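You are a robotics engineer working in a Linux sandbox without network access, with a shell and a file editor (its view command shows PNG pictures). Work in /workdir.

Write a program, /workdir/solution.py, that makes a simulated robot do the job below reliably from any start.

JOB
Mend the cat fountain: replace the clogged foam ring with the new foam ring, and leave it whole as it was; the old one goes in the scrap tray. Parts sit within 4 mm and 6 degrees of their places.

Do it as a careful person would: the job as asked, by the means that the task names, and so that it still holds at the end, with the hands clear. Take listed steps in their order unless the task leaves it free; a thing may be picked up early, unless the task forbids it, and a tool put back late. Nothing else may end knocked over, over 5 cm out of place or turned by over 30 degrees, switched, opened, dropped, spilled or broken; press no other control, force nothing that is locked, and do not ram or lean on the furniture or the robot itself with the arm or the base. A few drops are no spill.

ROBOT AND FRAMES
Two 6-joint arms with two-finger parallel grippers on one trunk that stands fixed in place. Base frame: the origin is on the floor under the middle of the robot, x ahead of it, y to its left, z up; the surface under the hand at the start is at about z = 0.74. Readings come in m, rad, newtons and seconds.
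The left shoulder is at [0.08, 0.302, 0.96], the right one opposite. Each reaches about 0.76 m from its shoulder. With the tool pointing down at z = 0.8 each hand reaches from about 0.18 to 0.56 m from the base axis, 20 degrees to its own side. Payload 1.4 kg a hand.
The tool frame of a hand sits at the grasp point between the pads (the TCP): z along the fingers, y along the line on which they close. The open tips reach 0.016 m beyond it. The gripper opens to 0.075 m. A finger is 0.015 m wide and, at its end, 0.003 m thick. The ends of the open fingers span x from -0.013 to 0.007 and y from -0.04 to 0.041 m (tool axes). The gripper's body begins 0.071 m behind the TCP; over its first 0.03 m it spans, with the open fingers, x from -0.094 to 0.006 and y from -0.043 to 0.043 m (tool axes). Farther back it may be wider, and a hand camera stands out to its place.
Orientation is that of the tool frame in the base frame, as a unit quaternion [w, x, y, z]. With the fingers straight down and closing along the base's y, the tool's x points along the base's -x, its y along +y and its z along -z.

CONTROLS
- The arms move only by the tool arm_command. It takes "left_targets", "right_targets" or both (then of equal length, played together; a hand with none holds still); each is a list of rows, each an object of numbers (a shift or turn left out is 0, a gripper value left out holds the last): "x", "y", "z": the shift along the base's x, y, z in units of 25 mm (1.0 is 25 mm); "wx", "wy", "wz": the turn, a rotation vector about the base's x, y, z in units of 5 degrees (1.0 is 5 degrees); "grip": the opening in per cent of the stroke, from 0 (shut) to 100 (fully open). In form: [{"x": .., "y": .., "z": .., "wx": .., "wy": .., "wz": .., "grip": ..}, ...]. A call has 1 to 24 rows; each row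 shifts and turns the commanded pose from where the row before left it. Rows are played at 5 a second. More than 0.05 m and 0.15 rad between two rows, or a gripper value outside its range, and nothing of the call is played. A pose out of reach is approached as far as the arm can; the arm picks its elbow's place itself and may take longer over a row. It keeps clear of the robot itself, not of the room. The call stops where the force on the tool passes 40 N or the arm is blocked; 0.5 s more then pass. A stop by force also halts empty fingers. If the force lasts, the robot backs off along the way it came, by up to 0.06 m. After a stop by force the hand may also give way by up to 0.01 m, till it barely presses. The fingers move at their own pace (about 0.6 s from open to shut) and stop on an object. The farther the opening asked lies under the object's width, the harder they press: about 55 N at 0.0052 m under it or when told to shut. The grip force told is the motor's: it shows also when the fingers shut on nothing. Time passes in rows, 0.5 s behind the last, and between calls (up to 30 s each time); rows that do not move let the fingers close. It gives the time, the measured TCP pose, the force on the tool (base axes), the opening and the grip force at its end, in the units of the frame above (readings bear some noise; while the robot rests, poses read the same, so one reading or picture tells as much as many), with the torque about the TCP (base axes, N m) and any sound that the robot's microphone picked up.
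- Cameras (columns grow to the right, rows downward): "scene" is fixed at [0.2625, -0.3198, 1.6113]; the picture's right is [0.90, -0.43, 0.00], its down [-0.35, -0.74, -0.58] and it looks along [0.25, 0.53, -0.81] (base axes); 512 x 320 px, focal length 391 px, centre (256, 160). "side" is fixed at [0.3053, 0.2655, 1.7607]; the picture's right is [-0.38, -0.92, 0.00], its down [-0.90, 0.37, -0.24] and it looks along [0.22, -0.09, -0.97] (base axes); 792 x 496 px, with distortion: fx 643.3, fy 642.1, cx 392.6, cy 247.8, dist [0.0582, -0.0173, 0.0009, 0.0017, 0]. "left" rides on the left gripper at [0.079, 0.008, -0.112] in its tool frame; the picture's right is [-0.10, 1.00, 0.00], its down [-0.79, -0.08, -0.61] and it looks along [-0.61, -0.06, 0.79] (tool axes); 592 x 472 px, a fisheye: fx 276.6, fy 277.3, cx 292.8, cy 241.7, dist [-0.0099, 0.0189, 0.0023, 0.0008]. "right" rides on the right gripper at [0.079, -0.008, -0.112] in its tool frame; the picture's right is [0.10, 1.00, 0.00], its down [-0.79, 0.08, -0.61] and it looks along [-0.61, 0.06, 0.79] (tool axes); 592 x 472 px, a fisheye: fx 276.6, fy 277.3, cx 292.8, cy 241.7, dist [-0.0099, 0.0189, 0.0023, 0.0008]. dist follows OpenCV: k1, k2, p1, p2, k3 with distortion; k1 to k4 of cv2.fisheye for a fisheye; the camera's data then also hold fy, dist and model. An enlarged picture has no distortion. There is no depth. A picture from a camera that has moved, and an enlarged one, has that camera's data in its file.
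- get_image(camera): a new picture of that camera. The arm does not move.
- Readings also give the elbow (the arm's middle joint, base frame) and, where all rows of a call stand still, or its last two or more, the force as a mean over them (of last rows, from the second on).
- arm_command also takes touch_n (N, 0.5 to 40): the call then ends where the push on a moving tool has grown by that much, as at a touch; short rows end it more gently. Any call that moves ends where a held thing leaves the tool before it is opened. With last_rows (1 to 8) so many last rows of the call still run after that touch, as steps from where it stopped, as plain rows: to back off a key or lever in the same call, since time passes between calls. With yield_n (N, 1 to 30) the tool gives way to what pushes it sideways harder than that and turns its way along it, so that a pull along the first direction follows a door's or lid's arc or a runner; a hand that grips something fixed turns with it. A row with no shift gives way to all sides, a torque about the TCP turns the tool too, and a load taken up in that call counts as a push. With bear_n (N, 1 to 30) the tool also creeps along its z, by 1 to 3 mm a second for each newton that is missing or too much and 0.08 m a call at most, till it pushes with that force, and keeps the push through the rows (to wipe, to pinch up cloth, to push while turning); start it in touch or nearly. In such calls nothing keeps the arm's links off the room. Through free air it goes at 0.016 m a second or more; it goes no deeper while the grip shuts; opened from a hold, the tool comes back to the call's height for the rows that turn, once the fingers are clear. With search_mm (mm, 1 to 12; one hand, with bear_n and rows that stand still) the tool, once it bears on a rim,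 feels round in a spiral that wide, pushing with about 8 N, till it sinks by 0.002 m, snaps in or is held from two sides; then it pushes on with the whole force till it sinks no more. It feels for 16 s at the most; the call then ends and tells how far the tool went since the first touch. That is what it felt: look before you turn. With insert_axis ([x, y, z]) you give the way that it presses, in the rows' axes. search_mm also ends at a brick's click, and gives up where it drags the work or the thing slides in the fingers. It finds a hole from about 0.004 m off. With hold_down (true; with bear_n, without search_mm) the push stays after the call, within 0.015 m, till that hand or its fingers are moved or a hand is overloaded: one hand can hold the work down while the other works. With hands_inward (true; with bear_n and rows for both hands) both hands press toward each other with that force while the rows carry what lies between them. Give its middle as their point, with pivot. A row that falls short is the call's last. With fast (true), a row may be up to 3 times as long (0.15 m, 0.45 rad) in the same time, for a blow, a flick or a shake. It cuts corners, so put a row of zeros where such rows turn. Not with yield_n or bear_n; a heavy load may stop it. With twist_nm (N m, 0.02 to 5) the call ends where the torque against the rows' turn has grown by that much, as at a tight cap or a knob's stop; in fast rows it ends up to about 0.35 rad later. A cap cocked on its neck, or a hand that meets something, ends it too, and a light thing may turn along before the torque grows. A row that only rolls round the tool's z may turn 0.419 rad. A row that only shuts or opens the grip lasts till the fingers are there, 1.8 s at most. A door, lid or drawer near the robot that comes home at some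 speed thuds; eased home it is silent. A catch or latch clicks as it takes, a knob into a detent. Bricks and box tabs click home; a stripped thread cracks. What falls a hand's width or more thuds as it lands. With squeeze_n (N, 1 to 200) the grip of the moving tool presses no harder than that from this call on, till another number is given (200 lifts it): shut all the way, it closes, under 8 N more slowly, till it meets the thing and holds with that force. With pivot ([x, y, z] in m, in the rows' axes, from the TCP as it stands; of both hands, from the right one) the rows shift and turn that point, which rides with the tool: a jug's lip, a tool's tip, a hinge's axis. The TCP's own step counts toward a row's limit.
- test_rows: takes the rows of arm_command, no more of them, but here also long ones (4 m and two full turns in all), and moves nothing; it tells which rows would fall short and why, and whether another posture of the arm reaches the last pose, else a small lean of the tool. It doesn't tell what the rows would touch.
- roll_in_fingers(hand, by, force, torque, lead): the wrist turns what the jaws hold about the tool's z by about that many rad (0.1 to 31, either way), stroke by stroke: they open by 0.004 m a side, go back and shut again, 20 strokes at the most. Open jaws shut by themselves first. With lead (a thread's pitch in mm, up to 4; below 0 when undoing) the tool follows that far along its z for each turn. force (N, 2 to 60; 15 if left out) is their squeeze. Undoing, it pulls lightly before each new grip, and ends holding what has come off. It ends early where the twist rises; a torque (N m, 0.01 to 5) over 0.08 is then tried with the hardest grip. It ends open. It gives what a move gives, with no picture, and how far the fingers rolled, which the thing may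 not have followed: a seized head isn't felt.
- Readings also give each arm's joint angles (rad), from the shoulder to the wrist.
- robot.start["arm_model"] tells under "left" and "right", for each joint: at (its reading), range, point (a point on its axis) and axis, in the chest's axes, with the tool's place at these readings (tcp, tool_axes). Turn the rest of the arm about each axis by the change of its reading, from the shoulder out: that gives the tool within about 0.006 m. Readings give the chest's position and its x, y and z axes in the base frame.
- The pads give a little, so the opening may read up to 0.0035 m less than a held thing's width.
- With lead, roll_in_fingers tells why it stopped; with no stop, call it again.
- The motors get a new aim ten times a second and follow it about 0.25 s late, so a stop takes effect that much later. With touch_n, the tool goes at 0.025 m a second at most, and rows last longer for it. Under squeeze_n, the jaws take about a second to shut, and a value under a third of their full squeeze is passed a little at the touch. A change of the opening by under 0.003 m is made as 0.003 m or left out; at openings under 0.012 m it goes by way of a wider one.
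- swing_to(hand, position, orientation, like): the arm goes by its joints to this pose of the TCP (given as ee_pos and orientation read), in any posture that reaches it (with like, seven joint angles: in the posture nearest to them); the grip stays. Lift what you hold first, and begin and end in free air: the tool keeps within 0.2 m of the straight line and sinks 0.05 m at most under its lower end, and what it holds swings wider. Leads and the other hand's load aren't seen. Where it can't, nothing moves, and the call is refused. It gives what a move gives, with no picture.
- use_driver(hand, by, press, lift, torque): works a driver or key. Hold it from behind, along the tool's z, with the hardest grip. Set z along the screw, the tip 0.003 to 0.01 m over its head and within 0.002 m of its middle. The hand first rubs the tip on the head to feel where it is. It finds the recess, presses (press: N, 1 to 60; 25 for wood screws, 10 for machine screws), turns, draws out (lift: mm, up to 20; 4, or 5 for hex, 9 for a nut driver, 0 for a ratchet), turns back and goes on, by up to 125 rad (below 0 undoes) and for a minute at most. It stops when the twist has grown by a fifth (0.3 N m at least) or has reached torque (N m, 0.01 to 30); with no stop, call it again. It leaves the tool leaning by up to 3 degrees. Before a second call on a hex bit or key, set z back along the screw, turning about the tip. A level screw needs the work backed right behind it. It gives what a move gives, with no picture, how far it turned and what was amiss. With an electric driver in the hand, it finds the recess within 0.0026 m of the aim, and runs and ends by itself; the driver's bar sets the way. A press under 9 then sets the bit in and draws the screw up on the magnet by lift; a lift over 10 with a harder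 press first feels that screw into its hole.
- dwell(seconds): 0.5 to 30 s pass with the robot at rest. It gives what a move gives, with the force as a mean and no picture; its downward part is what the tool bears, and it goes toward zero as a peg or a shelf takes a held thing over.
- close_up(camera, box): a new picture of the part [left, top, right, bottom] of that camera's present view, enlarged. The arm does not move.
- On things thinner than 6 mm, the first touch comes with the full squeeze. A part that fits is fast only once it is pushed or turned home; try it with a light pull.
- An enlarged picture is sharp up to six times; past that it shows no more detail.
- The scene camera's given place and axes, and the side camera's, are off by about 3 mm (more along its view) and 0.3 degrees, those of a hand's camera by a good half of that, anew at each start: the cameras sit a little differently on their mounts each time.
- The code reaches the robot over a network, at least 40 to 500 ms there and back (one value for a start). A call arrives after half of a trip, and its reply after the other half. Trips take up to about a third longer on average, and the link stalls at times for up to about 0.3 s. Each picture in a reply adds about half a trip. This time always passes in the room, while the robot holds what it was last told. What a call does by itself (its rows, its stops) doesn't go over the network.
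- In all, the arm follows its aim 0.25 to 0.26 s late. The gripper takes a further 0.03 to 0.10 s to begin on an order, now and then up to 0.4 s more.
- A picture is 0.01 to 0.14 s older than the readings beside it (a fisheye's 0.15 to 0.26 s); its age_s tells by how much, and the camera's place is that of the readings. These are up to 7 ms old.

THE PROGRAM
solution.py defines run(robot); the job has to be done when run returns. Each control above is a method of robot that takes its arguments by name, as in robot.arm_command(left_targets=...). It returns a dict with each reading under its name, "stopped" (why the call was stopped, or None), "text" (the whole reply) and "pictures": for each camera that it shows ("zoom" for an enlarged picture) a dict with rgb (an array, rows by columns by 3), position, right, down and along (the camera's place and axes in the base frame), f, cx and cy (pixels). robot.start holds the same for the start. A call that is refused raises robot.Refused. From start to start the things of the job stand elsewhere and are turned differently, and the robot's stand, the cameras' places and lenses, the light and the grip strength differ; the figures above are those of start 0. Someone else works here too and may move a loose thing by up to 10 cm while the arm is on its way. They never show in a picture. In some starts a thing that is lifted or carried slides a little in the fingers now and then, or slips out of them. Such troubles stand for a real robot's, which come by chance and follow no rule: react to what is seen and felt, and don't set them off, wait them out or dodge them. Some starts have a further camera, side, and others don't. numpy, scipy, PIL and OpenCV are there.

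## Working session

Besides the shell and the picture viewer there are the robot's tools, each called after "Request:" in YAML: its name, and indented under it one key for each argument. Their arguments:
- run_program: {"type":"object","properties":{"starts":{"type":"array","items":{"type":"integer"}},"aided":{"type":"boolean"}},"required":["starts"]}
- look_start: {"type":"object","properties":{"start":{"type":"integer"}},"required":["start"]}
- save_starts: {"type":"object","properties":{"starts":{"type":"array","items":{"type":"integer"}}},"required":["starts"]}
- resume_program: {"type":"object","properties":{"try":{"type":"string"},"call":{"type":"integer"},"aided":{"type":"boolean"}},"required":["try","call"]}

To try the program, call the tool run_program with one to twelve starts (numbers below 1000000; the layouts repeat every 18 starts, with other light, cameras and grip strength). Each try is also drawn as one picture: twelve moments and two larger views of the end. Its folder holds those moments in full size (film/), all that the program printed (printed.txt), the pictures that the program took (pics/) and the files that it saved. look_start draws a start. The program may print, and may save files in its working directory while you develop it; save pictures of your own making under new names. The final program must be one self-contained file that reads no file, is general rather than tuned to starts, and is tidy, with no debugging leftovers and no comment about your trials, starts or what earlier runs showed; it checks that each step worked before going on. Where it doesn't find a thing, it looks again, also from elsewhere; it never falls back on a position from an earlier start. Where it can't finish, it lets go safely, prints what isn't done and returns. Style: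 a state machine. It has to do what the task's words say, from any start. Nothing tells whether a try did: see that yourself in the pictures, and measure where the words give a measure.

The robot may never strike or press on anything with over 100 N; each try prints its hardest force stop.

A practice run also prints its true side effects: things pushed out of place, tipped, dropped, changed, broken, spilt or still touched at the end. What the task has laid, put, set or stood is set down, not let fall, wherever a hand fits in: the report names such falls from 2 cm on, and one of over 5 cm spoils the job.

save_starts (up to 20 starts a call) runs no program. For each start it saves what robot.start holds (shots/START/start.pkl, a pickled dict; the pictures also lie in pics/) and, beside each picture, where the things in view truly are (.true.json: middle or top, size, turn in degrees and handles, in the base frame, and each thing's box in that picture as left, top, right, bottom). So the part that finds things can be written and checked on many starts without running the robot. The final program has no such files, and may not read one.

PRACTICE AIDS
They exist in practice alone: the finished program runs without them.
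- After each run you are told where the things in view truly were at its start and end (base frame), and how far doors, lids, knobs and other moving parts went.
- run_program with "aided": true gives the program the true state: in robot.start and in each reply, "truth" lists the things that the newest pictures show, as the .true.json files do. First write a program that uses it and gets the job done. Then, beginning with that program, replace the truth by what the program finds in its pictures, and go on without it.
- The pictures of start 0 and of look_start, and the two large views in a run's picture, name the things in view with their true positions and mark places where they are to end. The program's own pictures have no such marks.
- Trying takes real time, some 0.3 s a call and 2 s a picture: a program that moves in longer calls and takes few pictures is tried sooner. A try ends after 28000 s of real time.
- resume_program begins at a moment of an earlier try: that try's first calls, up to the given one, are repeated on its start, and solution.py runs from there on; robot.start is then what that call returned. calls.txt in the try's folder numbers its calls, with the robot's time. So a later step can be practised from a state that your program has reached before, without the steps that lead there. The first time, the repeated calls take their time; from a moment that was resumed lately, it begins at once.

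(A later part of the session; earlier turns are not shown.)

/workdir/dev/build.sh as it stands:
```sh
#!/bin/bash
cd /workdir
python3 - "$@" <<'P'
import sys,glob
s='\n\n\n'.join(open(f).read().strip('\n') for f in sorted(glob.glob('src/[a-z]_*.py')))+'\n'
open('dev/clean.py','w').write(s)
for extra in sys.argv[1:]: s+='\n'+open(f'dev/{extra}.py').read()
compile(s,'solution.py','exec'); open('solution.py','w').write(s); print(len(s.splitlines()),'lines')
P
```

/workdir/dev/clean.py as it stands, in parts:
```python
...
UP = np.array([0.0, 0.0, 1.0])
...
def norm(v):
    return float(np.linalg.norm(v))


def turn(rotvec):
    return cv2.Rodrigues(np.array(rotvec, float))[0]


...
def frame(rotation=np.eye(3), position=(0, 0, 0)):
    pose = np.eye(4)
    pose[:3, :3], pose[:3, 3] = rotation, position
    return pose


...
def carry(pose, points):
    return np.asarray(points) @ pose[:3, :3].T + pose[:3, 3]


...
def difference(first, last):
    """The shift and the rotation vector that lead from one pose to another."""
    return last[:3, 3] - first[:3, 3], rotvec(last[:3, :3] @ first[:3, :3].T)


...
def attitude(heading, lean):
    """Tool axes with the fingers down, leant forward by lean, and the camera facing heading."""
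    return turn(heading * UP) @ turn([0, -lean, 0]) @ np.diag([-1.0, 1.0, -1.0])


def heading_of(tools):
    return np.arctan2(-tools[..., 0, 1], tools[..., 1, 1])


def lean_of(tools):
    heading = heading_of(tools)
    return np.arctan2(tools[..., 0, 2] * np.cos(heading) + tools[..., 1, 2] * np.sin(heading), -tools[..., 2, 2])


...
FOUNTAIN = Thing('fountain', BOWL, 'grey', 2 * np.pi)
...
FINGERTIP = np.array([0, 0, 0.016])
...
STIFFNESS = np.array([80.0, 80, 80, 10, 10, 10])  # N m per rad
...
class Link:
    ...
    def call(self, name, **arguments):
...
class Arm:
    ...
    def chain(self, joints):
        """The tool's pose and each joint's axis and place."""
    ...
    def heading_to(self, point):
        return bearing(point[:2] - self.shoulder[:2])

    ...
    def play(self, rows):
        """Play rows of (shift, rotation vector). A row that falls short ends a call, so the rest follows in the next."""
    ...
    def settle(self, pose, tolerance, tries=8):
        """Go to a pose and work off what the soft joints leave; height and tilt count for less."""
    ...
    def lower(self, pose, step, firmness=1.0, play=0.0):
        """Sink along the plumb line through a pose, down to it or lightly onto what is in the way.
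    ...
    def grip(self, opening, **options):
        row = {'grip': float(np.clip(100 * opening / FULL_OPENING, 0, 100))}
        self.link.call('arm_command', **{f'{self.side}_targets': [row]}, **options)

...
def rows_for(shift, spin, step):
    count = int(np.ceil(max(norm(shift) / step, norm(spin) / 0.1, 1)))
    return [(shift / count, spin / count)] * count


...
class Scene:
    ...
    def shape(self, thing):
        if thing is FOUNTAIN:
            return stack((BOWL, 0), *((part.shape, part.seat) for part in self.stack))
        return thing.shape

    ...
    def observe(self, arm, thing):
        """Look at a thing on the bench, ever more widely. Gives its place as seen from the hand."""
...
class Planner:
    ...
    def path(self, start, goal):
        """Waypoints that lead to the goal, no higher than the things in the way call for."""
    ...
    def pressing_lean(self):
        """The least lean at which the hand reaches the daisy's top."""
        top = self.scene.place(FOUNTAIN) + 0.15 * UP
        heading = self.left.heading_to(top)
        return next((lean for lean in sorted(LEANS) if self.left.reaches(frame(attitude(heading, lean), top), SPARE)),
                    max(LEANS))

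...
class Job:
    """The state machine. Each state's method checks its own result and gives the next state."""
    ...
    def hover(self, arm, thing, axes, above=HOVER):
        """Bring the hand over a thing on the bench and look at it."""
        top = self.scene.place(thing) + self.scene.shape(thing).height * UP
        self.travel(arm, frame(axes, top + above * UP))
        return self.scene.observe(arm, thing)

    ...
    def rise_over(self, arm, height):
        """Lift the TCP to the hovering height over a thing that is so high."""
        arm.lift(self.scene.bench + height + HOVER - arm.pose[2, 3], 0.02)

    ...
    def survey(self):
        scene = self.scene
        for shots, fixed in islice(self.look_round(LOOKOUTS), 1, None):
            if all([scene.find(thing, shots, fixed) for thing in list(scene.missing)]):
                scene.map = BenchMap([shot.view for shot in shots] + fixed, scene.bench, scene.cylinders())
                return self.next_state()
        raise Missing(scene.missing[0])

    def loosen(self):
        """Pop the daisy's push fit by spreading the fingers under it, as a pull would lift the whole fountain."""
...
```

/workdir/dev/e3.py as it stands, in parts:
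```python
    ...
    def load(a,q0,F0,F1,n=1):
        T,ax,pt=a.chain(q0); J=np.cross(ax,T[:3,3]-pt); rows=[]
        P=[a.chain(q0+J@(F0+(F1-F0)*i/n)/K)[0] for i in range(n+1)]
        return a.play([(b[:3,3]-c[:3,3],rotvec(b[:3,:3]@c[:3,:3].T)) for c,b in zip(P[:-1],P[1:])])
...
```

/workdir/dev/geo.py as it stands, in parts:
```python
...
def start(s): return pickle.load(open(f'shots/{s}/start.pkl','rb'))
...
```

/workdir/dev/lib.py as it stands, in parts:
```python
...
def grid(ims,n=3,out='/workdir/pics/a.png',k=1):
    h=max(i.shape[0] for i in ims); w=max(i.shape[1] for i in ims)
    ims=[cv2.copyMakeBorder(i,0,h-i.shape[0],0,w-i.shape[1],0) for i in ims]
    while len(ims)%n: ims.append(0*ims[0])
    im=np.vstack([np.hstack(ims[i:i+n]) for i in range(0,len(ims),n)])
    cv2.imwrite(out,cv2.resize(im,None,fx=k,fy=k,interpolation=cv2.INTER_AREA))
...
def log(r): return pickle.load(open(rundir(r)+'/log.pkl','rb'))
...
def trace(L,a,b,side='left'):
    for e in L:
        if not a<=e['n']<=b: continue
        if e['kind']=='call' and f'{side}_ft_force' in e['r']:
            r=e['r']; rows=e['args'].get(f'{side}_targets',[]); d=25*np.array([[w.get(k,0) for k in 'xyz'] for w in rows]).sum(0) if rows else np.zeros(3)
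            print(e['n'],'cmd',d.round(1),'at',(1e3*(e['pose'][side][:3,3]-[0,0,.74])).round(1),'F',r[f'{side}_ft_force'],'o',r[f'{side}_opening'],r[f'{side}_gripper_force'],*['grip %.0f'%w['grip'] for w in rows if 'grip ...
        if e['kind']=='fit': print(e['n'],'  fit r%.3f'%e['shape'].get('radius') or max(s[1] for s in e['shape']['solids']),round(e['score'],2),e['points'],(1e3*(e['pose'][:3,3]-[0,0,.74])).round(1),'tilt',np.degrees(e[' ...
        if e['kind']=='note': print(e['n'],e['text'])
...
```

View /workdir/pics/a.png

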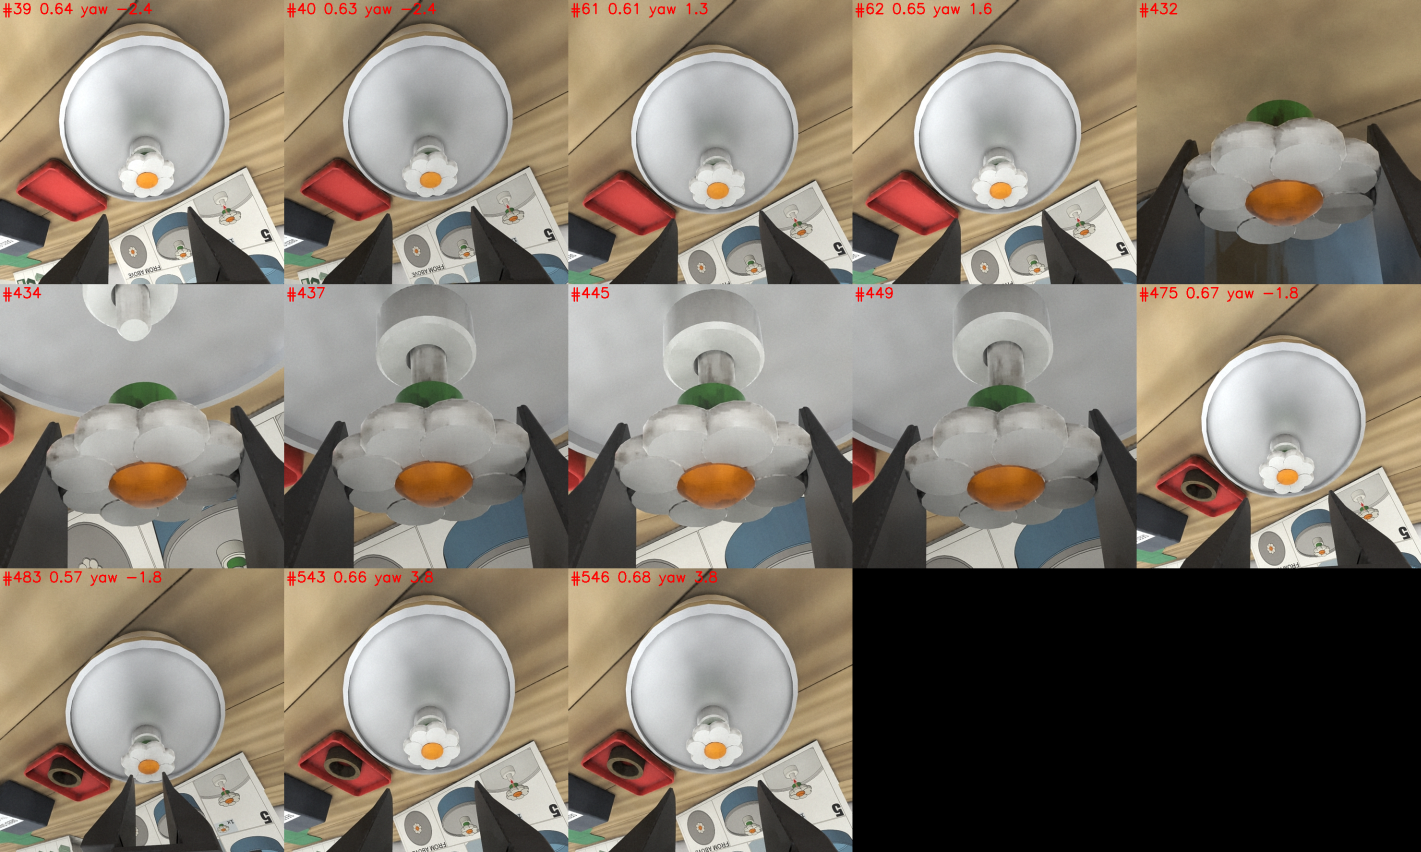

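```bash
cd /workdir/dev && python3 -c "
from lib import *
d='/workdir/runs/051_start209/'
a=cv2.imread(d+'v_left.png')[200:420,180:400]
ims=[cv2.resize(a,(660,660),interpolation=cv2.INTER_CUBIC),cv2.imread(d+'v_side.png'),cv2.imread(d+'v_right.png'),cv2.imread(d+'v_scene.png')]
grid(ims,2)"; grep -n "def pressing_lean" -A12 ../src/g_plan.py; grep -n "def attitude" -A8 ../src/*.py
```

```text
298:    def pressing_lean(self):
299-        """The least lean at which the hand reaches the daisy's top."""
300-        top = self.scene.place(FOUNTAIN) + 0.15 * UP
301-        heading = self.left.heading_to(top)
302-        return next((lean for lean in sorted(LEANS) if self.left.reaches(frame(attitude(heading, lean), top), SPARE)),
303-                    max(LEANS))
304-
305-    def prying_axes(self):
306-        """The hand's heading and axes for spreading its fingers between the top and the daisy."""
307-        place = self.scene.place(FOUNTAIN)
308-        for heading in self.left.heading_to(place) + np.radians([0, 20, -20, 40, -40, 60, -60, 80, -80]):
309-            for roll in (1, -1):
310-                axes = attitude(heading, np.radians(66)) @ turn(roll * np.pi / 2 * UP)
../src/a_geom.py:79:def attitude(heading, lean):
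../src/a_geom.py-80-    """Tool axes with the fingers down, leant forward by lean, and the camera facing heading."""
../src/a_geom.py-81-    return turn(heading * UP) @ turn([0, -lean, 0]) @ np.diag([-1.0, 1.0, -1.0])
../src/a_geom.py-82-
../src/a_geom.py-83-
../src/a_geom.py-84-def heading_of(tools):
../src/a_geom.py-85-    return np.arctan2(-tools[..., 0, 1], tools[..., 1, 1])
../src/a_geom.py-86-
../src/a_geom.py-87-
```

View /workdir/pics/a.png

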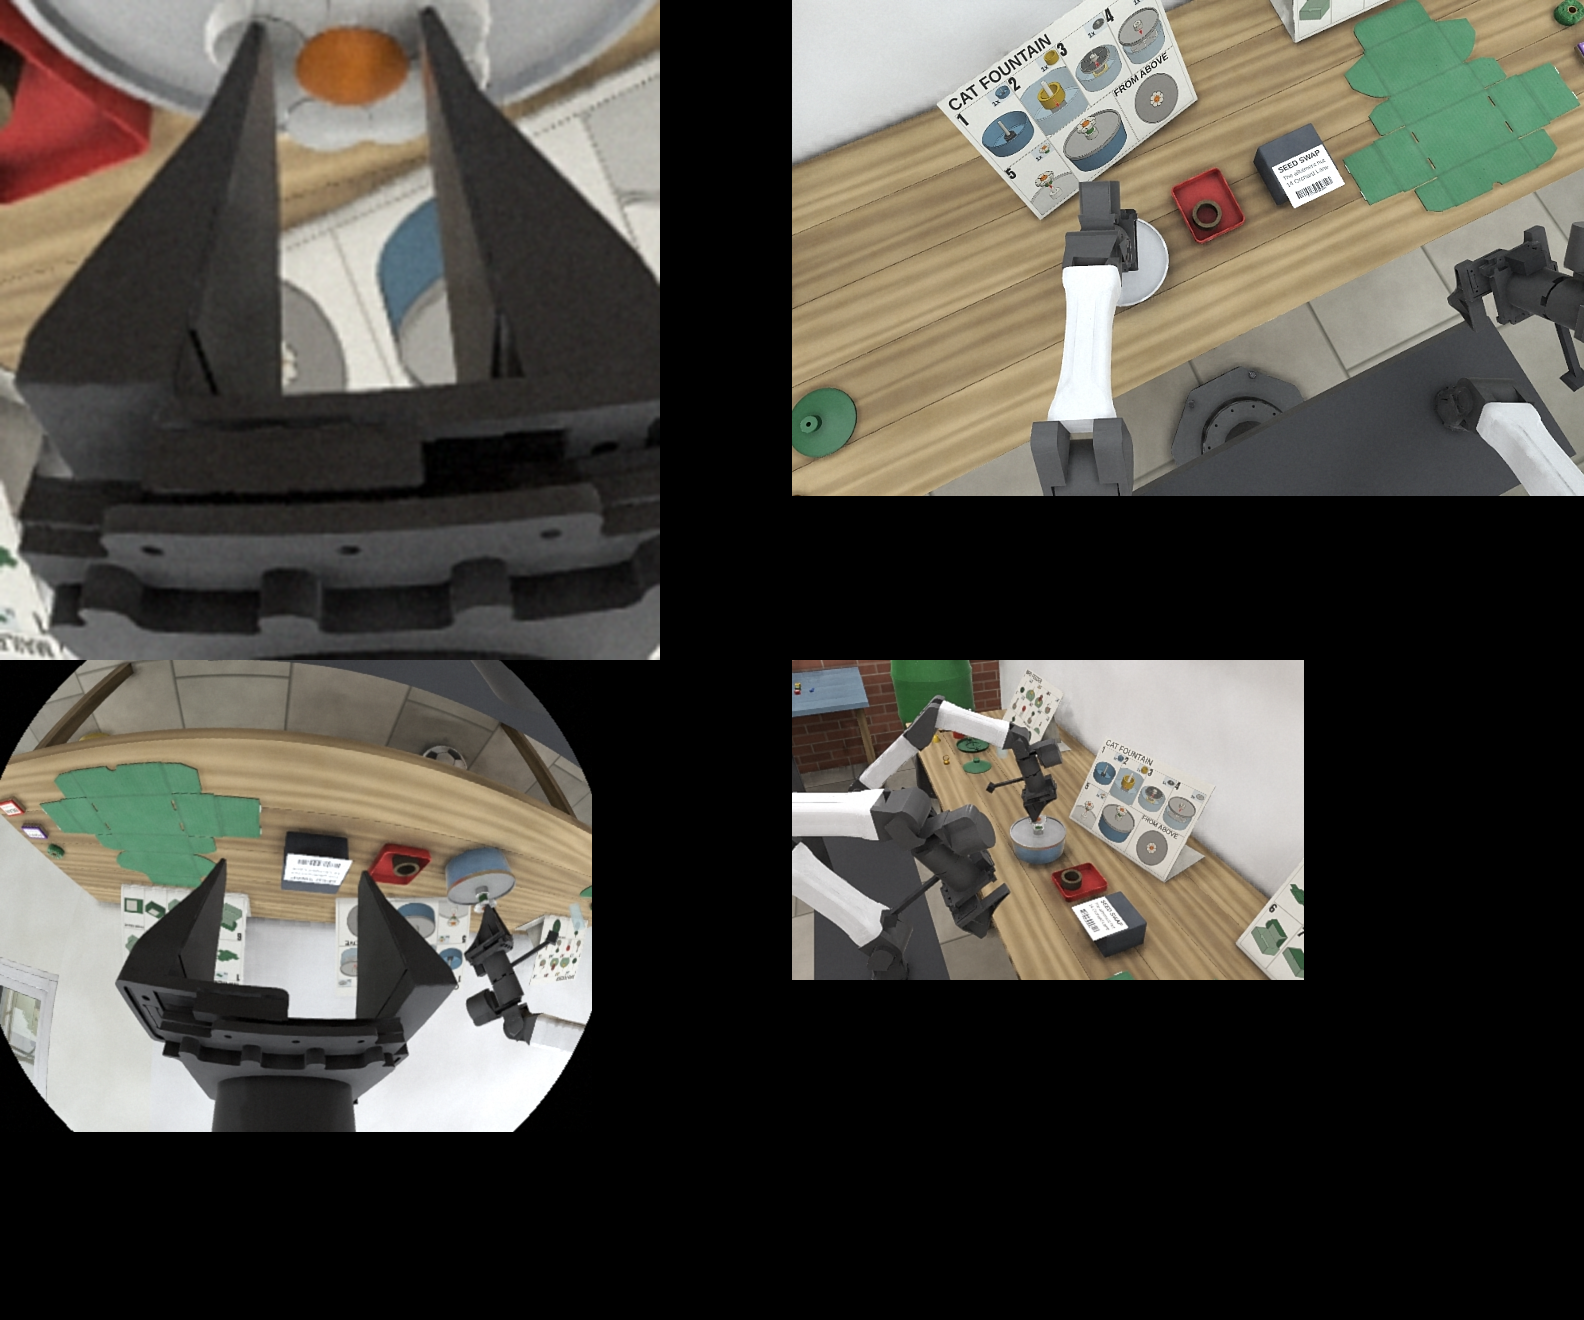

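```bash
cd /workdir/dev && cat > presses.py <<'P'
from lib import *
import os,sys
for d in sorted(glob.glob(sys.argv[1] if len(sys.argv)>1 else '/workdir/runs/0[345]*_start*')):
    if not os.path.exists(d+'/log.pkl'): continue
    try: L=pickle.load(open(d+'/log.pkl','rb'))
    except Exception as e: continue
    st=[e for e in L if e['kind']=='note' and e['text'].startswith('STATE')]
    for a,b in zip(st,st[1:]):
        if not a['text'].startswith('STATE press'): continue
        n0,n1=a['n'],b['n']
        fits=[e for e in L if e['kind']=='fit' and n0<e['n']<=n1]
        if not fits: continue
        c=fits[-1]['pose'][:3,3]
        calls=[e for e in L if e['kind']=='call' and fits[-1]['n']<e['n']<=n1 and e['name']=='arm_command']
        T=calls[0]['pose']['left']; h=heading_of(T); R=turn(h*UP)
        out=[]
        for e in calls:
            T=e['pose']['left']; p=1e3*R.T@(carry(T,FINGERTIP)-c); F=R.T@np.array(e['r']['left_ft_force'])
            snap='snap' in e['r']['text']
            if len(e['args']['left_targets'])==2 and F[2]>0 or snap or not out: out.append('%.0f,%.0f,%.0f|%.0f%s'%(*p,F[2],'*' if snap else ''))
            if snap: break
        print(d[-12:],'r%.2f lean %.0f>%.0f'%(norm(c[:2]-[.06,.3]),np.degrees(lean_of(calls[0]['pose']['left'])) if False else np.degrees(np.arccos(-calls[0]['pose']['left'][2,2])),np.degrees(np.arccos(-T[2,2]))),' '.join(out))
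P
python3 presses.py
```

```text
034_start136 r0.50 lean 20>20 0,0,124|1 1,-0,114|2 1,-1,114|4 0,0,113|5 -0,0,113|7 -0,-0,113|10 -0,0,112|10 -0,-0,112|12 -1,-0,111|13 -1,0,111|15 1,-1,113|1*
034_start137 r0.52 lean 20>20 1,0,123|0 2,0,114|3 1,-0,113|3 1,-1,112|6 1,-1,112|6 1,-1,111|9 0,-1,111|11 -0,-1,110|12 -1,-1,109|14 -1,-2,108|17*
034_start141 r0.48 lean 12>11 0,-0,125|0 -0,-0,112|2 -0,-1,111|5 -0,-1,111|6 -0,-1,110|9 -1,-0,110|9 -1,0,109|9 -2,-1,109|13 -2,-1,108|13 -2,-1,106|15*
040_start142 r0.46 lean 12>12 -1,0,121|1 0,-1,113|3 0,-0,113|3 0,0,113|9 0,0,113|8 0,0,112|10 -0,0,112|13 -1,-0,112|15 -1,-0,111|17 -1,-1,110|17*
041_start145 r0.44 lean 12>12 1,-0,125|1 1,-0,114|0 0,-0,113|3 0,-0,113|5 -0,0,112|6 -0,-1,112|8 -1,-0,111|11 -1,-0,110|11 -1,1,110|14 -2,1,109|15*
044_start147 r0.41 lean 12>12 0,0,123|1 0,-0,113|4 0,-0,113|6 -0,-0,112|7 -0,-0,112|10 -0,-0,112|12 -0,-1,112|13 -1,-1,111|16 -1,-2,111|17 -2,-1,110|18*
045_start148 r0.49 lean 11>11 -3,1,117|1 -1,-0,113|3 -1,-0,112|6 -1,-1,112|6 -1,-0,111|8 -1,-0,111|11 -1,-1,111|14 -1,-1,110|13 -2,-1,109|16 -3,-1,108|16 -3,-1,108|19 -3,-0,107|22*
045_start149 r0.38 lean 12>12 -1,1,123|1 1,1,112|3 1,0,112|5 0,1,111|9 0,1,111|11 -0,1,110|11 -1,1,109|12*
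045_start150 r0.42 lean 12>10 -0,0,122|1 0,1,113|2 0,1,112|6 0,1,112|8 -0,1,111|10 -1,1,111|10 -1,1,111|13 -1,1,110|15 -1,1,109|17 -2,2,108|18 -3,1,107|21 -3,2,107|20 -5,2,105|22*
045_start151 r0.49 lean 20>20 -1,-1,124|-1 2,2,111|5 2,1,111|7 2,1,110|8 1,2,109|11 1,3,109|11 1,2,108|16 0,2,108|17 -1,2,106|18*
045_start152 r0.45 lean 11>12 -3,0,119|-1 2,-1,114|1 1,-0,113|3 1,-0,113|5 1,-0,112|5 1,-0,111|6 1,-0,111|8 0,-0,111|10 0,0,110|13 0,0,110|16 0,0,110|16 -0,-0,109|19 -1,0,109|20 -2,-0,107|21*
045_start153 r0.51 lean 20>19 -1,1,124|1 0,-0,114|5 0,-1,113|6 -0,-0,113|9 -0,-0,113|8 -1,1,112|11 -1,-1,112|13 -1,-1,112|17 -2,-0,111|18*
046_start154 r0.50 lean 20>20 1,1,124|-0 1,1,114|1 0,1,114|1 0,1,113|5 0,1,113|6 -0,1,113|8 -0,1,112|9 -1,1,112|11 -1,0,111|12 -1,1,111|15 -1,1,111|17 0,0,113|0*
046_start158 r0.50 lean 20>20 1,-1,123|1 1,-0,114|1 -0,1,113|0 -1,0,113|0 -0,-0,112|4 -1,-0,112|5 -1,0,111|8 -1,0,111|10 -1,1,110|12 -3,1,109|13 -4,1,108|14*
046_start159 r0.48 lean 11>12 -2,-0,117|0 0,-1,114|1 0,-0,114|4 -0,-0,114|3 -0,-0,113|4 -1,-0,112|6 -1,0,111|9 -1,-0,111|12 -1,-0,110|14 -2,0,110|14 -2,0,108|17*
046_start161 r0.52 lean 20>19 0,0,127|1 0,1,112|3 0,2,112|4 -0,1,112|6 -0,1,112|8 -1,2,112|11 -1,2,111|12 -1,2,111|14 -2,2,110|16*
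046_start162 r0.49 lean 21>19 2,-1,128|-0 1,-0,112|4 1,-0,111|6 1,-1,111|9 0,-0,110|10 0,-1,110|14 -0,-1,109|16 -2,-1,107|18*
046_start163 r0.44 lean 12>11 1,-1,125|1 0,0,113|4 0,-0,112|7 -0,-0,112|8 -0,1,111|10 -1,0,111|10 -1,0,110|12 -1,1,109|14 -2,-0,109|15 -2,0,107|17*
047_start155 r0.52 lean 20>19 0,-0,124|-0 1,0,114|3 0,-1,113|1 -0,-1,113|5 -0,-1,112|6 -1,-1,112|7 -1,-2,111|12 -2,-2,110|11 -2,-2,110|13 -3,-2,110|15 -3,-2,109|18 -3,-2,108|18 -5,-3,107|21 -6,-3,105|22*
047_start156 r0.41 lean 12>10 1,0,125|1 1,-0,112|4 0,0,111|5 0,0,111|9 0,-0,110|9 -0,0,110|12 -1,0,109|13 -1,0,109|15 -1,-0,108|16 -1,-0,108|18 -2,-0,107|21 -3,-1,105|22 -5,-1,104|23*
047_start160 r0.46 lean 11>12 -1,0,119|0 1,-0,114|3 1,-0,113|3 1,-0,113|5 0,1,113|7 0,0,113|7 0,1,112|8 0,-0,112|12 -1,0,111|14 -2,0,113|-0*
050_start209 r0.52 lean 20>20 -1,1,120|1 1,-1,114|1 0,-1,113|3 -0,-1,113|5 -1,-1,112|4 -1,-2,111|7 -1,-2,111|9 -2,-2,110|12 -3,-3,109|12 -4,-2,108|15*
```

```bash
cd /workdir && cat > dev/presstest.py <<'P'
# ---- press experiment (development only)
def _daisy(job):
    r=job.link.call('get_image',camera='left')
    t=[t for t in r.get('truth') or [] if 'daisy' in t['name']]
    return t[0] if t else dict(yaw=0,tilt=-1,centre=[0,0,0])
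def press_at(self,off):
    scene, arm = self.scene, self.left
    tip=FINGERTIP+[off,0,0]
    axes = attitude(arm.heading_to(scene.place(FOUNTAIN)), self.planner.pressing_lean())
    arm.grip(0.026)
    place = self.hover(arm, FOUNTAIN, axes)
    arm.settle(frame(axes, place + 0.128 * UP - axes @ tip), 0.0015)
    place = scene.observe(arm, FOUNTAIN)
    d0=_daisy(self)
    arm.lower(frame(axes, place + 0.1115 * UP - axes @ tip), 0.006)
    joints = arm.joints; R=turn(heading_of(arm.pose)*UP); out=[]
    def bent(force):
        tool, ax, points = arm.chain(joints)
        return arm.chain(joints + np.cross(ax, carry(tool, tip) - points) @ force / STIFFNESS)[0]
    with suppress(Trouble):
        for force in range(0, 40, 2):
            poses = [bent(-newtons * UP) for newtons in (force, force + 1, force + 2)]
            arm.play([difference(a, b) for a, b in zip(poses, poses[1:])])
            p=1e3*R.T@(carry(arm.pose,tip)-place); F=arm.push
            if self.latched: out.append('SNAP %.0f,%.0f|%.0f c%d'%(p[0],p[1],F,force+2)); break
            if force in (6,10,14,20,28): out.append('%.0f,%.0f|%.0f t%d'%(p[0],p[1],F,_daisy(self)['tilt']))
        arm.play(rows_for(*difference(poses[-1], arm.chain(joints)[0]), 0.012))
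    self.rise_over(arm, scene.shape(FOUNTAIN).height + 0.015)
    d1=_daisy(self)
    print('off %.0f'%(off*1e3),' '.join(out),'| yaw %+d tilt %d'%(d1['yaw']-d0['yaw'],d1['tilt']))
def run(robot):
    try:
        job=Job(robot); _J.append(job); job.survey()
        for off in (0,0.004,0.008,0.006,0.002):
            if job.latched: job.loosen()
            press_at(job,off)
    except Exception: print(traceback.format_exc()[-500:])
    finally:
        LOG.append(dict(kind='start',n=0,start={k:v for k,v in robot.start.items()}))
        pickle.dump(LOG,open('log.pkl','wb'))
P
dev/build.sh probe presstest
```

```text
2188 lines
```

Request:
run_program:
  starts: [209,155,156,150]
  aided: true

```text
start 209: the program ran to its end; ended at 331 s after 269 calls; force stops 0; side effects: none; picture: runs/052_start209/film.png
truly, at the start (base frame, m): cat fountain bowl middle [0.536, 0.091, 0.789], turned -91.0 degrees; new foam ring middle [0.374, -0.009, 0.754], turned -155.0 degrees; fountain top middle [0.536, 0.091, 0.812], turned -91.0 degrees; daisy spout middle [0.536, 0.091, 0.839], turned -91.0 degrees; scrap top [0.575, -0.11, 0.744], turned -90.0 degrees; label middle [0.529, -0.3, 0.815], turned -90.0 degrees; scrap tray middle [0.575, -0.11, 0.752], turned -90.0 degrees; label feeder middle [0.566, -0.3, 0.777], turned -90.0 degrees
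truly, at the end (base frame, m): cat fountain bowl middle [0.537, 0.091, 0.789], turned -91.0 degrees; new foam ring middle [0.374, -0.009, 0.754], turned -155.0 degrees; fountain top middle [0.537, 0.091, 0.812], turned -91.0 degrees; daisy spout middle [0.537, 0.091, 0.839], turned -88.0 degrees; scrap top [0.575, -0.11, 0.744], turned -90.0 degrees; scrap tray middle [0.575, -0.11, 0.752], turned -90.0 degrees; leaflet middle [0.843, 0.028, 0.873], turned -76.0 degrees; mailer left front ear middle [0.393, -0.537, 0.741], turned to -0.0 degrees (shut 90.0, open 0.0); label middle [0.529, -0.3, 0.815], turned -90.0 degrees; mailer left inner wall middle [0.49, -0.446, 0.741], turned to 0.0 degrees (shut 90.0, open 0.0); mailer left wall top middle [0.49, -0.485, 0.741], turned to -0.0 degrees (shut 90.0, open 0.0); mailer left outer wall middle [0.49, -0.525, 0.741], turned to 0.0 degrees (shut 90.0, open 0.0); label feeder middle [0.566, -0.3, 0.777], turned -90.0 degrees; mailer front wall middle [0.392, -0.66, 0.741], turned to 0.0 degrees (shut 90.0, open 0.0)
truly, parts that move: mailer left front ear turns from 90 (shut) to 0 (open) degrees: -0 at the start, -0 to -0 on the way, -0 at the end; mailer left inner wall turns from 90 (shut) to 0 (open) degrees: 0 at the start, 0 to 0 on the way, 0 at the end; mailer left wall top turns from 90 (shut) to 0 (open) degrees: -0 at the start, -0 to -0 on the way, -0 at the end; mailer left outer wall turns from 90 (shut) to 0 (open) degrees: 0 at the start, 0 to 0 on the way, 0 at the end; mailer front wall turns from 90 (shut) to 0 (open) degrees: 0 at the start, 0 to 0 on the way, 0 at the end; mailer right front ear turns from 90 (shut) to 0 (open) degrees: -0 at the start, -0 to -0 on the way, -0 at the end; mailer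 left back ear turns from 90 (shut) to 0 (open) degrees: 0 at the start, 0 to 0 on the way, 0 at the end
off 0 0,-1|6 t0 -1,-2|10 t0 SNAP -1,-2|14 c16 | yaw +0 tilt 0
off 4 -1,-0|7 t0 -1,-0|13 t0 SNAP -2,-1|14 c16 | yaw +0 tilt 0
off 8 -1,-1|7 t0 -2,-1|9 t0 -2,-2|14 t0 SNAP -3,-2|15 c18 | yaw +1 tilt 0
off 6 -1,-1|8 t0 -1,-1|13 t0 SNAP -2,-1|14 c16 | yaw +0 tilt 0
off 2 1,-0|7 t0 0,-1|12 t0 SNAP -1,-1|14 c16 | yaw +0 tilt 0

start 155: the program ran to its end; ended at 388 s after 286 calls; force stops 0; side effects: none; picture: runs/052_start155/film.png
truly, at the start (base frame, m): cat fountain bowl middle [0.536, 0.091, 0.789], turned -91.0 degrees; new foam ring middle [0.374, -0.009, 0.754], turned -155.0 degrees; fountain top middle [0.536, 0.091, 0.812], turned -91.0 degrees; daisy spout middle [0.536, 0.091, 0.839], turned -91.0 degrees; scrap top [0.575, -0.11, 0.744], turned -90.0 degrees; label middle [0.529, -0.3, 0.815], turned -90.0 degrees; scrap tray middle [0.575, -0.11, 0.752], turned -90.0 degrees; label feeder middle [0.566, -0.3, 0.777], turned -90.0 degrees
truly, at the end (base frame, m): cat fountain bowl middle [0.536, 0.091, 0.789], turned -91.0 degrees; new foam ring middle [0.374, -0.009, 0.754], turned -155.0 degrees; fountain top middle [0.536, 0.091, 0.812], turned -91.0 degrees; daisy spout middle [0.536, 0.091, 0.839], turned -86.0 degrees; scrap top [0.575, -0.11, 0.744], turned -90.0 degrees; scrap tray middle [0.575, -0.11, 0.752], turned -90.0 degrees; leaflet middle [0.843, 0.028, 0.873], turned -76.0 degrees; mailer left front ear middle [0.393, -0.537, 0.741], turned to -0.0 degrees (shut 90.0, open 0.0); label middle [0.529, -0.3, 0.815], turned -90.0 degrees; mailer left inner wall middle [0.49, -0.446, 0.741],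 turned to 0.0 degrees (shut 90.0, open 0.0); mailer left wall top middle [0.49, -0.485, 0.741], turned to -0.0 degrees (shut 90.0, open 0.0); mailer left outer wall middle [0.49, -0.525, 0.741], turned to 0.0 degrees (shut 90.0, open 0.0); label feeder middle [0.566, -0.3, 0.777], turned -90.0 degrees; mailer front wall middle [0.392, -0.66, 0.741], turned to 0.0 degrees (shut 90.0, open 0.0)
truly, parts that move: mailer left front ear turns from 90 (shut) to 0 (open) degrees: -0 at the start, -0 to -0 on the way, -0 at the end; mailer left inner wall turns from 90 (shut) to 0 (open) degrees: 0 at the start, 0 to 0 on the way, 0 at the end; mailer left wall top turns from 90 (shut) to 0 (open) degrees: -0 at the start, -0 to -0 on the way, -0 at the end; mailer left outer wall turns from 90 (shut) to 0 (open) degrees: 0 at the start, 0 to 0 on the way, 0 at the end; mailer front wall turns from 90 (shut) to 0 (open) degrees: 0 at the start, 0 to 0 on the way, 0 at the end; mailer right front ear turns from 90 (shut) to 0 (open) degrees: -0 at the start, -0 to -0 on the way, -0 at the end; mailer left back ear turns from 90 (shut) to 0 (open) degrees: 0 at the start, 0 to 0 on the way, 0 at the end
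off 0 -14,-1|2 t4 -15,-2|7 t4 -16,-1|10 t6 -17,-2|18 t6 -20,-3|23 t6 | yaw -1 tilt 0
off 4 1,-2|7 t0 0,-1|11 t0 -0,-2|17 t0 -4,-2|24 t0 SNAP -4,-3|26 c26 | yaw +0 tilt 0
off 8 -1,-0|8 t0 -2,-0|10 t0 -2,-1|16 t0 -4,-2|22 t0 SNAP -6,-3|25 c26 | yaw +0 tilt 0
off 6 -0,-1|11 t0 -1,-2|12 t0 -2,-1|16 t0 -5,-2|22 t0 SNAP -6,-3|24 c26 | yaw +1 tilt 0
off 2 -0,-1|7 t0 -1,-1|11 t0 -2,-2|14 t0 -4,-3|19 t1 SNAP -6,-2|22 c24 | yaw +1 tilt 0

start 156: the program ran to its end; ended at 370 s after 298 calls; force stops 0; side effects: none; picture: runs/052_start156/film.png
truly, at the start (base frame, m): cat fountain bowl middle [0.469, 0.206, 0.789], turned -107.0 degrees; new foam ring middle [0.399, -0.014, 0.754], turned -69.0 degrees; fountain top middle [0.469, 0.206, 0.812], turned -107.0 degrees; daisy spout middle [0.469, 0.206, 0.839], turned -107.0 degrees; scrap top [0.696, -0.025, 0.744], turned -45.0 degrees; rain roof middle [0.074, 0.513, 0.758], turned 45.0 degrees
truly, at the end (base frame, m): cat fountain bowl middle [0.47, 0.206, 0.789], turned -107.0 degrees; new foam ring middle [0.399, -0.014, 0.754], turned -69.0 degrees; fountain top middle [0.469, 0.206, 0.812], turned -107.0 degrees; daisy spout middle [0.47, 0.206, 0.839], turned -97.0 degrees; scrap top [0.696, -0.025, 0.744], turned -45.0 degrees; leaflet middle [0.785, 0.288, 0.873], turned -52.0 degrees; scrap tray middle [0.696, -0.025, 0.752], turned -45.0 degrees
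off 0 -0,-0|10 t0 -1,-1|13 t0 -2,-1|17 t1 -5,-1|22 t5 SNAP -6,-2|26 c26 | yaw +0 tilt 0
off 4 -1,0|9 t0 -1,0|14 t0 -2,-0|16 t0 -3,-1|22 t1 SNAP -5,-1|25 c26 | yaw +0 tilt 0
off 8 -1,-0|7 t0 -2,-1|12 t0 -2,-1|15 t0 -3,-2|22 t0 SNAP -7,-1|27 c30 | yaw +0 tilt 0
off 6 0,0|9 t0 -0,-1|13 t0 -1,-0|17 t0 -2,-2|22 t0 SNAP -4,-1|26 c26 | yaw +0 tilt 0
off 2 -1,-0|10 t0 -1,-0|12 t0 -2,-1|16 t1 -3,-1|21 t2 -7,-1|28 t2 | yaw +1 tilt 0

start 150: the program ran to its end; ended at 292 s after 288 calls; force stops 0; side effects: none; picture: runs/052_start150/film.png
truly, at the start (base frame, m): cat fountain bowl middle [0.48, 0.386, 0.789], turned -94.0 degrees; new foam ring middle [0.39, 0.134, 0.754], turned 37.0 degrees; fountain top middle [0.48, 0.386, 0.812], turned -94.0 degrees; daisy spout middle [0.48, 0.386, 0.839], turned -94.0 degrees; scrap top [0.475, -0.01, 0.744], turned -90.0 degrees; label middle [0.429, -0.2, 0.815], turned -90.0 degrees; mailer left inner wall middle [0.39, -0.346, 0.741], turned to 0.0 degrees (shut 90.0, open 0.0); label feeder middle [0.466, -0.2, 0.777], turned -90.0 degrees; mailer left wall top middle [0.39, -0.385, 0.741], turned to -0.0 degrees (shut 90.0, open 0.0); mailer left outer wall middle [0.39, -0.425, 0.741], turned to 0.0 degrees (shut 90.0, open 0.0); mailer left back ear middle [0.487, -0.437, 0.741], turned to 0.0 degrees (shut 90.0, open 0.0); mailer left front ear middle [0.293, -0.437, 0.741], turned to -0.0 degrees (shut 90.0, open 0.0); mailer left lid wing middle [0.585, -0.446, 0.741], turned to 0.0 degrees (shut 90.0, open 0.0); mailer middle [0.39, -0.56, 0.741], turned -90.0 degrees; mailer back wall middle [0.488, -0.56, 0.741], turned to -0.0 degrees (shut 90.0, open 0.0); mailer front wall middle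 [0.292, -0.56, 0.741], turned to 0.0 degrees (shut 90.0, open 0.0)
truly, at the end (base frame, m): cat fountain bowl middle [0.481, 0.387, 0.789], turned -94.0 degrees; new foam ring middle [0.39, 0.134, 0.754], turned 37.0 degrees; fountain top middle [0.481, 0.387, 0.812], turned -94.0 degrees; daisy spout middle [0.481, 0.387, 0.839], turned -83.0 degrees; scrap top [0.475, -0.01, 0.744], turned -90.0 degrees; leaflet middle [0.696, 0.355, 0.873], turned -87.0 degrees; mailer left front ear middle [0.293, -0.437, 0.741], turned to -0.0 degrees (shut 90.0, open 0.0); mailer left inner wall middle [0.39, -0.346, 0.741], turned to 0.0 degrees (shut 90.0, open 0.0); mailer left wall top middle [0.39, -0.385, 0.741], turned to -0.0 degrees (shut 90.0, open 0.0); mailer left outer wall middle [0.39, -0.425, 0.741], turned to 0.0 degrees (shut 90.0, open 0.0); label middle [0.429, -0.2, 0.815], turned -90.0 degrees; mailer front wall middle [0.292, -0.56, 0.741], turned to 0.0 degrees (shut 90.0, open 0.0); label feeder middle [0.466, -0.2, 0.777], turned -90.0 degrees; mailer middle [0.39, -0.56, 0.741], turned -90.0 degrees; mailer left back ear middle [0.487, -0.437, 0.741], turned to 0.0 degrees (shut 90.0, open 0.0); mailer back wall middle [0.488, -0.56, 0.741], turned to -0.0 degrees (shut 90.0, open 0.0)
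truly, parts that move: mailer left inner wall turns from 90 (shut) to 0 (open) degrees: 0 at the start, 0 to 0 on the way, 0 at the end; mailer left wall top turns from 90 (shut) to 0 (open) degrees: -0 at the start, -0 to -0 on the way, -0 at the end; mailer left outer wall turns from 90 (shut) to 0 (open) degrees: 0 at the start, 0 to 0 on the way, 0 at the end; mailer left back ear turns from 90 (shut) to 0 (open) degrees: 0 at the start, 0 to 0 on the way, 0 at the end; mailer left front ear turns from 90 (shut) to 0 (open) degrees: -0 at the start, -0 to -0 on the way, -0 at the end; mailer left lid wing turns from 90 (shut) to 0 (open) degrees: 0 at the start, 0 to 0 on the way, 0 at the end; mailer back wall turns from 90 (shut) to 0 (open) degrees: -0 at the start, -0 to -0 on the way, -0 at the end; mailer front wall turns from 90 (shut) to 0 (open) degrees: 0 at the start, 0 to 0 on the way, 0 at the end
off 0 -1,1|9 t0 -1,0|12 t0 -2,0|14 t2 -4,2|22 t5 SNAP -5,1|22 c24 | yaw +0 tilt 0
off 4 -0,1|9 t0 -1,1|12 t0 -2,1|16 t1 SNAP -3,1|21 c22 | yaw +0 tilt 0
off 8 -1,0|7 t0 -1,-0|12 t0 -2,0|15 t0 -2,1|21 t0 SNAP -4,1|22 c24 | yaw +0 tilt 0
off 6 -0,1|10 t0 -1,1|16 t0 -1,1|17 t0 -2,2|23 t0 SNAP -3,1|23 c24 | yaw +0 tilt 0
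off 2 0,0|10 t0 -0,0|11 t0 -1,1|17 t1 SNAP -2,1|21 c22 | yaw +0 tilt 0
```

```bash
cd /workdir && dev/build.sh && cd dev && python3 - <<'P'
from lib import *
L=log('52:155')
st=[e for e in L if e['kind']=='note']
for e in st[:12]: print(e['n'],e['text'][:100])
n=[e['n'] for e in st if e['text'].startswith('loosen')][0]
trace(L,n,n+42)
for e in L:
    if e['kind']=='call' and n<e['n']<n+22 and 'left_joint angles' in e['r']: print(e['n'],e['r']['left_joint angles'],[l for l in e['r']['text'].splitlines() if 'row' in l])
P
```

```text
2069 lines
0 STATE survey daisy
28 survey daisy #0-28 t38 cpu18.8 
28 STATE loosen daisy
46   #46  heard: pop
48 loosen daisy #28-48 t91 cpu1.8 
87   #87 stopped in row 2 (left hand): the arm was blocked (hand on something outside); the commanded p
124   #124  heard: snap
129 STATE loosen daisy
145   #145  heard: pop
147 loosen daisy #129-147 t210 cpu1.2 
174   #174  heard: snap
179 STATE loosen daisy
48 cmd [-49.8  23.6  64. ] at [450.3 130.2 145. ] F [2.5, -0.2, -2.8] o 0.0 46.7 
48 loosen daisy #28-48 t91 cpu1.8 
49 cmd [0 0 0] at [450.6 130.7 145.3] F [2.7, -0.2, -1.8] o 0.026 0.0 grip 35 
50 cmd [ 86.9 -42.2  -1. ] at [533.3  88.6 159.3] F [-2.6, 2.0, 0.1] o 0.026 0.0 
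51   fit r0.086 0.65 448.0 [534.4  91.9  -0.8] tilt [0.3 0.3] moved [0.2 1.5 0.1]
52 cmd [ -3.7   5.7 -17.3] at [527.7  95.  135.2] F [-1.9, 0.5, -0.2] o 0.026 0.1 
53 cmd [ 1.5 -0.9  7.1] at [527.7  94.9 135.7] F [-0.1, 0.2, -0.5] o 0.026 0.0 
54 cmd [ 1.5 -0.8  6.6] at [529.3  94.5 138.7] F [-5.6, 1.9, -1.5] o 0.026 0.1 
55 cmd [ 0.  -0.4  3.6] at [530.6  93.5 143.1] F [8.4, -4.6, 1.4] o 0.026 0.1 
56   fit r0.086 0.65 416.0 [534.2  91.6   0. ] tilt [0.2 0.2] moved [-0.   0.6  0.9]
58 cmd [-1.4  0.3 -4.7] at [529.   93.7 138.8] F [4.3, -2.3, 0.0] o 0.026 0.1 
59 cmd [ 0.2  0.  -3. ] at [528.9  94.1 138.5] F [-5.6, 2.5, -2.7] o 0.026 0.2 
60 cmd [ 0.3 -0.4 -3. ] at [529.5  93.9 138.6] F [-1.7, 0.4, -0.4] o 0.026 0.1 
61 cmd [-0.3 -0.2 -3. ] at [529.6  93.5 139.1] F [-0.5, -0.3, -0.2] o 0.026 0.0 
62 cmd [-0.4  0.2 -3. ] at [530.2  93.5 138.5] F [-4.4, 1.9, -1.2] o 0.026 0.1 
63 cmd [ 1.3 -0.  11.7] at [530.3  94.1 139.7] F [0.0, 0.0, -0.9] o 0.026 0.1 
64 cmd [-5.2  2.  -9. ] at [527.2  94.3 135.7] F [3.7, -1.8, -0.3] o 0.026 0.1 
65 cmd [-5.3  2.1 -8.8] at [521.4  96.  132.7] F [1.4, -0.4, 1.0] o 0.026 0.0 
66 cmd [-5.5  2.2 -8.6] at [517.7  97.  127.9] F [-6.4, 2.1, 0.8] o 0.026 0.5 
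67 cmd [-5.6  2.3 -8.4] at [516.7  98.4 127. ] F [-6.7, 2.6, 2.0] o 0.026 0.1 
69 cmd [-5.8  2.3 -8.2] at [515.9  97.8 126.4] F [-5.1, 2.1, 4.3] o 0.026 0.1 
70 cmd [-5.9  2.4 -7.9] at [515.8  97.8 126.2] F [1.7, -0.7, 7.2] o 0.026 0.0 
72 cmd [-6.   2.4 -7.7] at [515.5  97.9 125.8] F [2.0, -0.9, 8.7] o 0.026 0.0 
73 cmd [-6.2  2.5 -7.5] at [515.2  98.8 124.6] F [-5.3, 1.1, 9.8] o 0.026 0.1 
75 cmd [-6.3  2.5 -7.2] at [514.5  98.1 124.3] F [-0.2, -0.1, 12.2] o 0.026 0.0 
76 cmd [-6.4  2.6 -7. ] at [514.4  98.2 124. ] F [1.9, -0.7, 16.1] o 0.026 0.1 
77 cmd [-6.5  2.6 -6.8] at [514.1  98.3 123.4] F [3.7, -1.4, 18.1] o 0.026 0.0 
79 cmd [-6.6  2.7 -6.5] at [513.2  98.2 122.6] F [-0.8, 0.9, 17.1] o 0.026 0.0 
80 cmd [-6.7  2.7 -6.3] at [511.9  98.5 121.4] F [0.0, 0.3, 20.1] o 0.026 0.1 
81 cmd [-6.7  2.8 -6. ] at [511.4  98.9 120.6] F [2.3, -1.0, 23.3] o 0.026 0.0 
82 cmd [-6.8  2.8 -5.8] at [510.9  98.5 120.2] F [-0.4, 0.1, 23.1] o 0.026 0.0 
84 cmd [-6.9  2.8 -5.6] at [510.5  98.6 119.7] F [4.3, -1.4, 25.6] o 0.026 0.1 
85 cmd [-6.9  2.9 -5.3] at [509.4  99.4 114.8] F [2.9, -1.7, 25.9] o 0.026 0.0 
86 cmd [-7.   2.9 -5.1] at [508.8  98.4 114.3] F [3.9, -1.0, 28.4] o 0.026 0.1 
87 cmd [-7.   2.9 -4.8] at [517.7  97.2 127.2] F [-0.4, 1.0, 1.8] o 0.0262 0.1 stopped in row 2 (left hand): the arm was blocked (hand on something outside); the commanded pose is now the measured one
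87   #87 stopped in row 2 (left hand): the arm was blocked (hand on something outside); the commanded pose is now the measured one
88 cmd [-0.  0.  7.] at [513.5  98.8 127.7] F [-3.7, 1.6, 0.4] o 0.026 0.0 
89 cmd [ 4.1 -1.7  7.1] at [513.9  98.7 129.8] F [-7.3, 3.2, -1.0] o 0.026 0.0 
90 cmd [ 3.6 -1.5 20.2] at [515.9  97.5 140.8] F [0.2, -0.1, -1.6] o 0.026 0.1 
49 [0.586, 0.304, 0.0, 2.62, -0.948, 1.747, -1.546] []
50 [0.445, 0.864, 0.0, 0.906, 0.979, 1.625, -0.035] []
52 [0.435, 0.866, 0.0, 0.995, 0.922, 1.614, -0.033] []
53 [0.436, 0.864, 0.0, 0.993, 0.923, 1.616, -0.033] []
54 [0.435, 0.864, 0.0, 0.984, 0.927, 1.614, -0.033] []
55 [0.438, 0.853, 0.0, 0.986, 0.922, 1.618, -0.033] []
58 [0.438, 0.846, 0.0, 1.016, 0.899, 1.618, -0.033] []
59 [0.436, 0.848, 0.0, 1.014, 0.901, 1.618, -0.033] []
60 [0.436, 0.848, 0.0, 1.014, 0.899, 1.618, -0.033] []
61 [0.438, 0.848, 0.0, 1.011, 0.901, 1.618, -0.033] []
62 [0.438, 0.853, 0.0, 1.005, 0.902, 1.618, -0.038] []
63 [0.436, 0.852, 0.0, 1.004, 0.906, 1.618, -0.038] []
64 [0.436, 0.852, 0.0, 1.018, 0.901, 1.611, -0.04] []
65 [0.438, 0.853, 0.0, 1.023, 0.92, 1.609, -0.038] []
66 [0.438, 0.859, 0.0, 1.028, 0.929, 1.607, -0.04] []
67 [0.436, 0.862, 0.0, 1.026, 0.935, 1.607, -0.038] []
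69 [0.438, 0.86, 0.0, 1.031, 0.932, 1.607, -0.04] []
```

```bash
cd /workdir/dev && python3 - <<'P'
from lib import *
L=log('52:156')
st=[e for e in L if e['kind']=='note']
for e in st[-6:]: print(e['n'],e['text'][:200])
n=[e['n'] for e in st if e['text'].startswith('loosen')][-1]
trace(L,n+14,n+60)
P
```

```text
204   #204  heard: pop
206 loosen daisy #189-206 t266 cpu1.3 
234   #234  heard: snap
240 STATE loosen daisy
256   #256  heard: pop
258 loosen daisy #240-258 t326 cpu1.2 
272 cmd [-4.2  0.9 -5.9] at [454.8 209.8 130.2] F [-1.3, 0.9, 3.8] o 0.026 0.0 
273 cmd [-4.3  0.9 -5.8] at [454.6 209.2 129.7] F [2.4, -0.4, 6.8] o 0.026 0.3 
274 cmd [-4.4  0.9 -5.7] at [454.5 209.4 129. ] F [-2.1, 0.6, 7.0] o 0.026 0.1 
275 cmd [-4.5  1.  -5.5] at [454.4 209.5 128.6] F [1.1, -0.1, 9.6] o 0.026 0.4 
277 cmd [-4.5  1.  -5.4] at [453.8 208.6 128.4] F [3.4, -0.8, 13.6] o 0.026 0.2 
278 cmd [-4.6  1.  -5.3] at [453.8 209.4 127.8] F [-1.3, 0.7, 12.3] o 0.026 0.0 
280 cmd [-4.7  1.  -5.2] at [453.5 209.  127.4] F [0.6, -0.1, 15.4] o 0.026 0.1 
281 cmd [-4.8  1.  -5.1] at [453.1 209.1 126.4] F [-3.0, 1.4, 16.0] o 0.026 0.5 
283 cmd [-4.8  1.1 -4.9] at [452.6 208.7 125.8] F [-0.5, 0.6, 18.0] o 0.026 0.5 
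284 cmd [-4.9  1.1 -4.8] at [452.5 209.4 125.4] F [-0.1, -0.2, 20.5] o 0.026 0.2 
285 cmd [-5.   1.1 -4.7] at [452.  209.6 124.3] F [1.3, 0.3, 21.1] o 0.026 0.5 
287 cmd [-5.   1.1 -4.6] at [450.1 209.1 122.5] F [0.9, -0.2, 23.5] o 0.026 0.2 
288 cmd [-5.1  1.1 -4.4] at [449.5 209.2 122. ] F [-0.1, 0.7, 24.1] o 0.026 0.6 
289 cmd [-5.1  1.1 -4.3] at [449.3 209.1 121.2] F [2.6, -0.3, 25.6] o 0.026 0.2 
290 cmd [-5.2  1.1 -4.2] at [448.4 209.6 118.2] F [2.7, 0.2, 28.0] o 0.026 0.3 
292 cmd [-5.2  1.2 -4. ] at [447.8 209.2 116.9] F [0.6, 0.6, 29.3] o 0.026 0.3 
293 cmd [-5.3  1.2 -3.9] at [447.7 208.9 116.6] F [3.1, 0.1, 32.4] o 0.026 0.3 
294 cmd [-5.3  1.2 -3.8] at [447.5 210.2 116.1] F [-1.4, 0.8, 32.2] o 0.026 0.6 
295 cmd [-5.4  1.2 -3.6] at [447.3 209.7 115.8] F [0.5, 0.2, 33.6] o 0.026 0.4 
296 cmd [-5.4  1.2 -3.5] at [455.1 208.6 128.2] F [-1.9, 1.6, 5.7] o 0.026 0.0 
297 cmd [ 97.9 -21.4  94.6] at [539.1 190.5 191.9] F [4.1, -0.7, 0.0] o 0.026 0.0 
```

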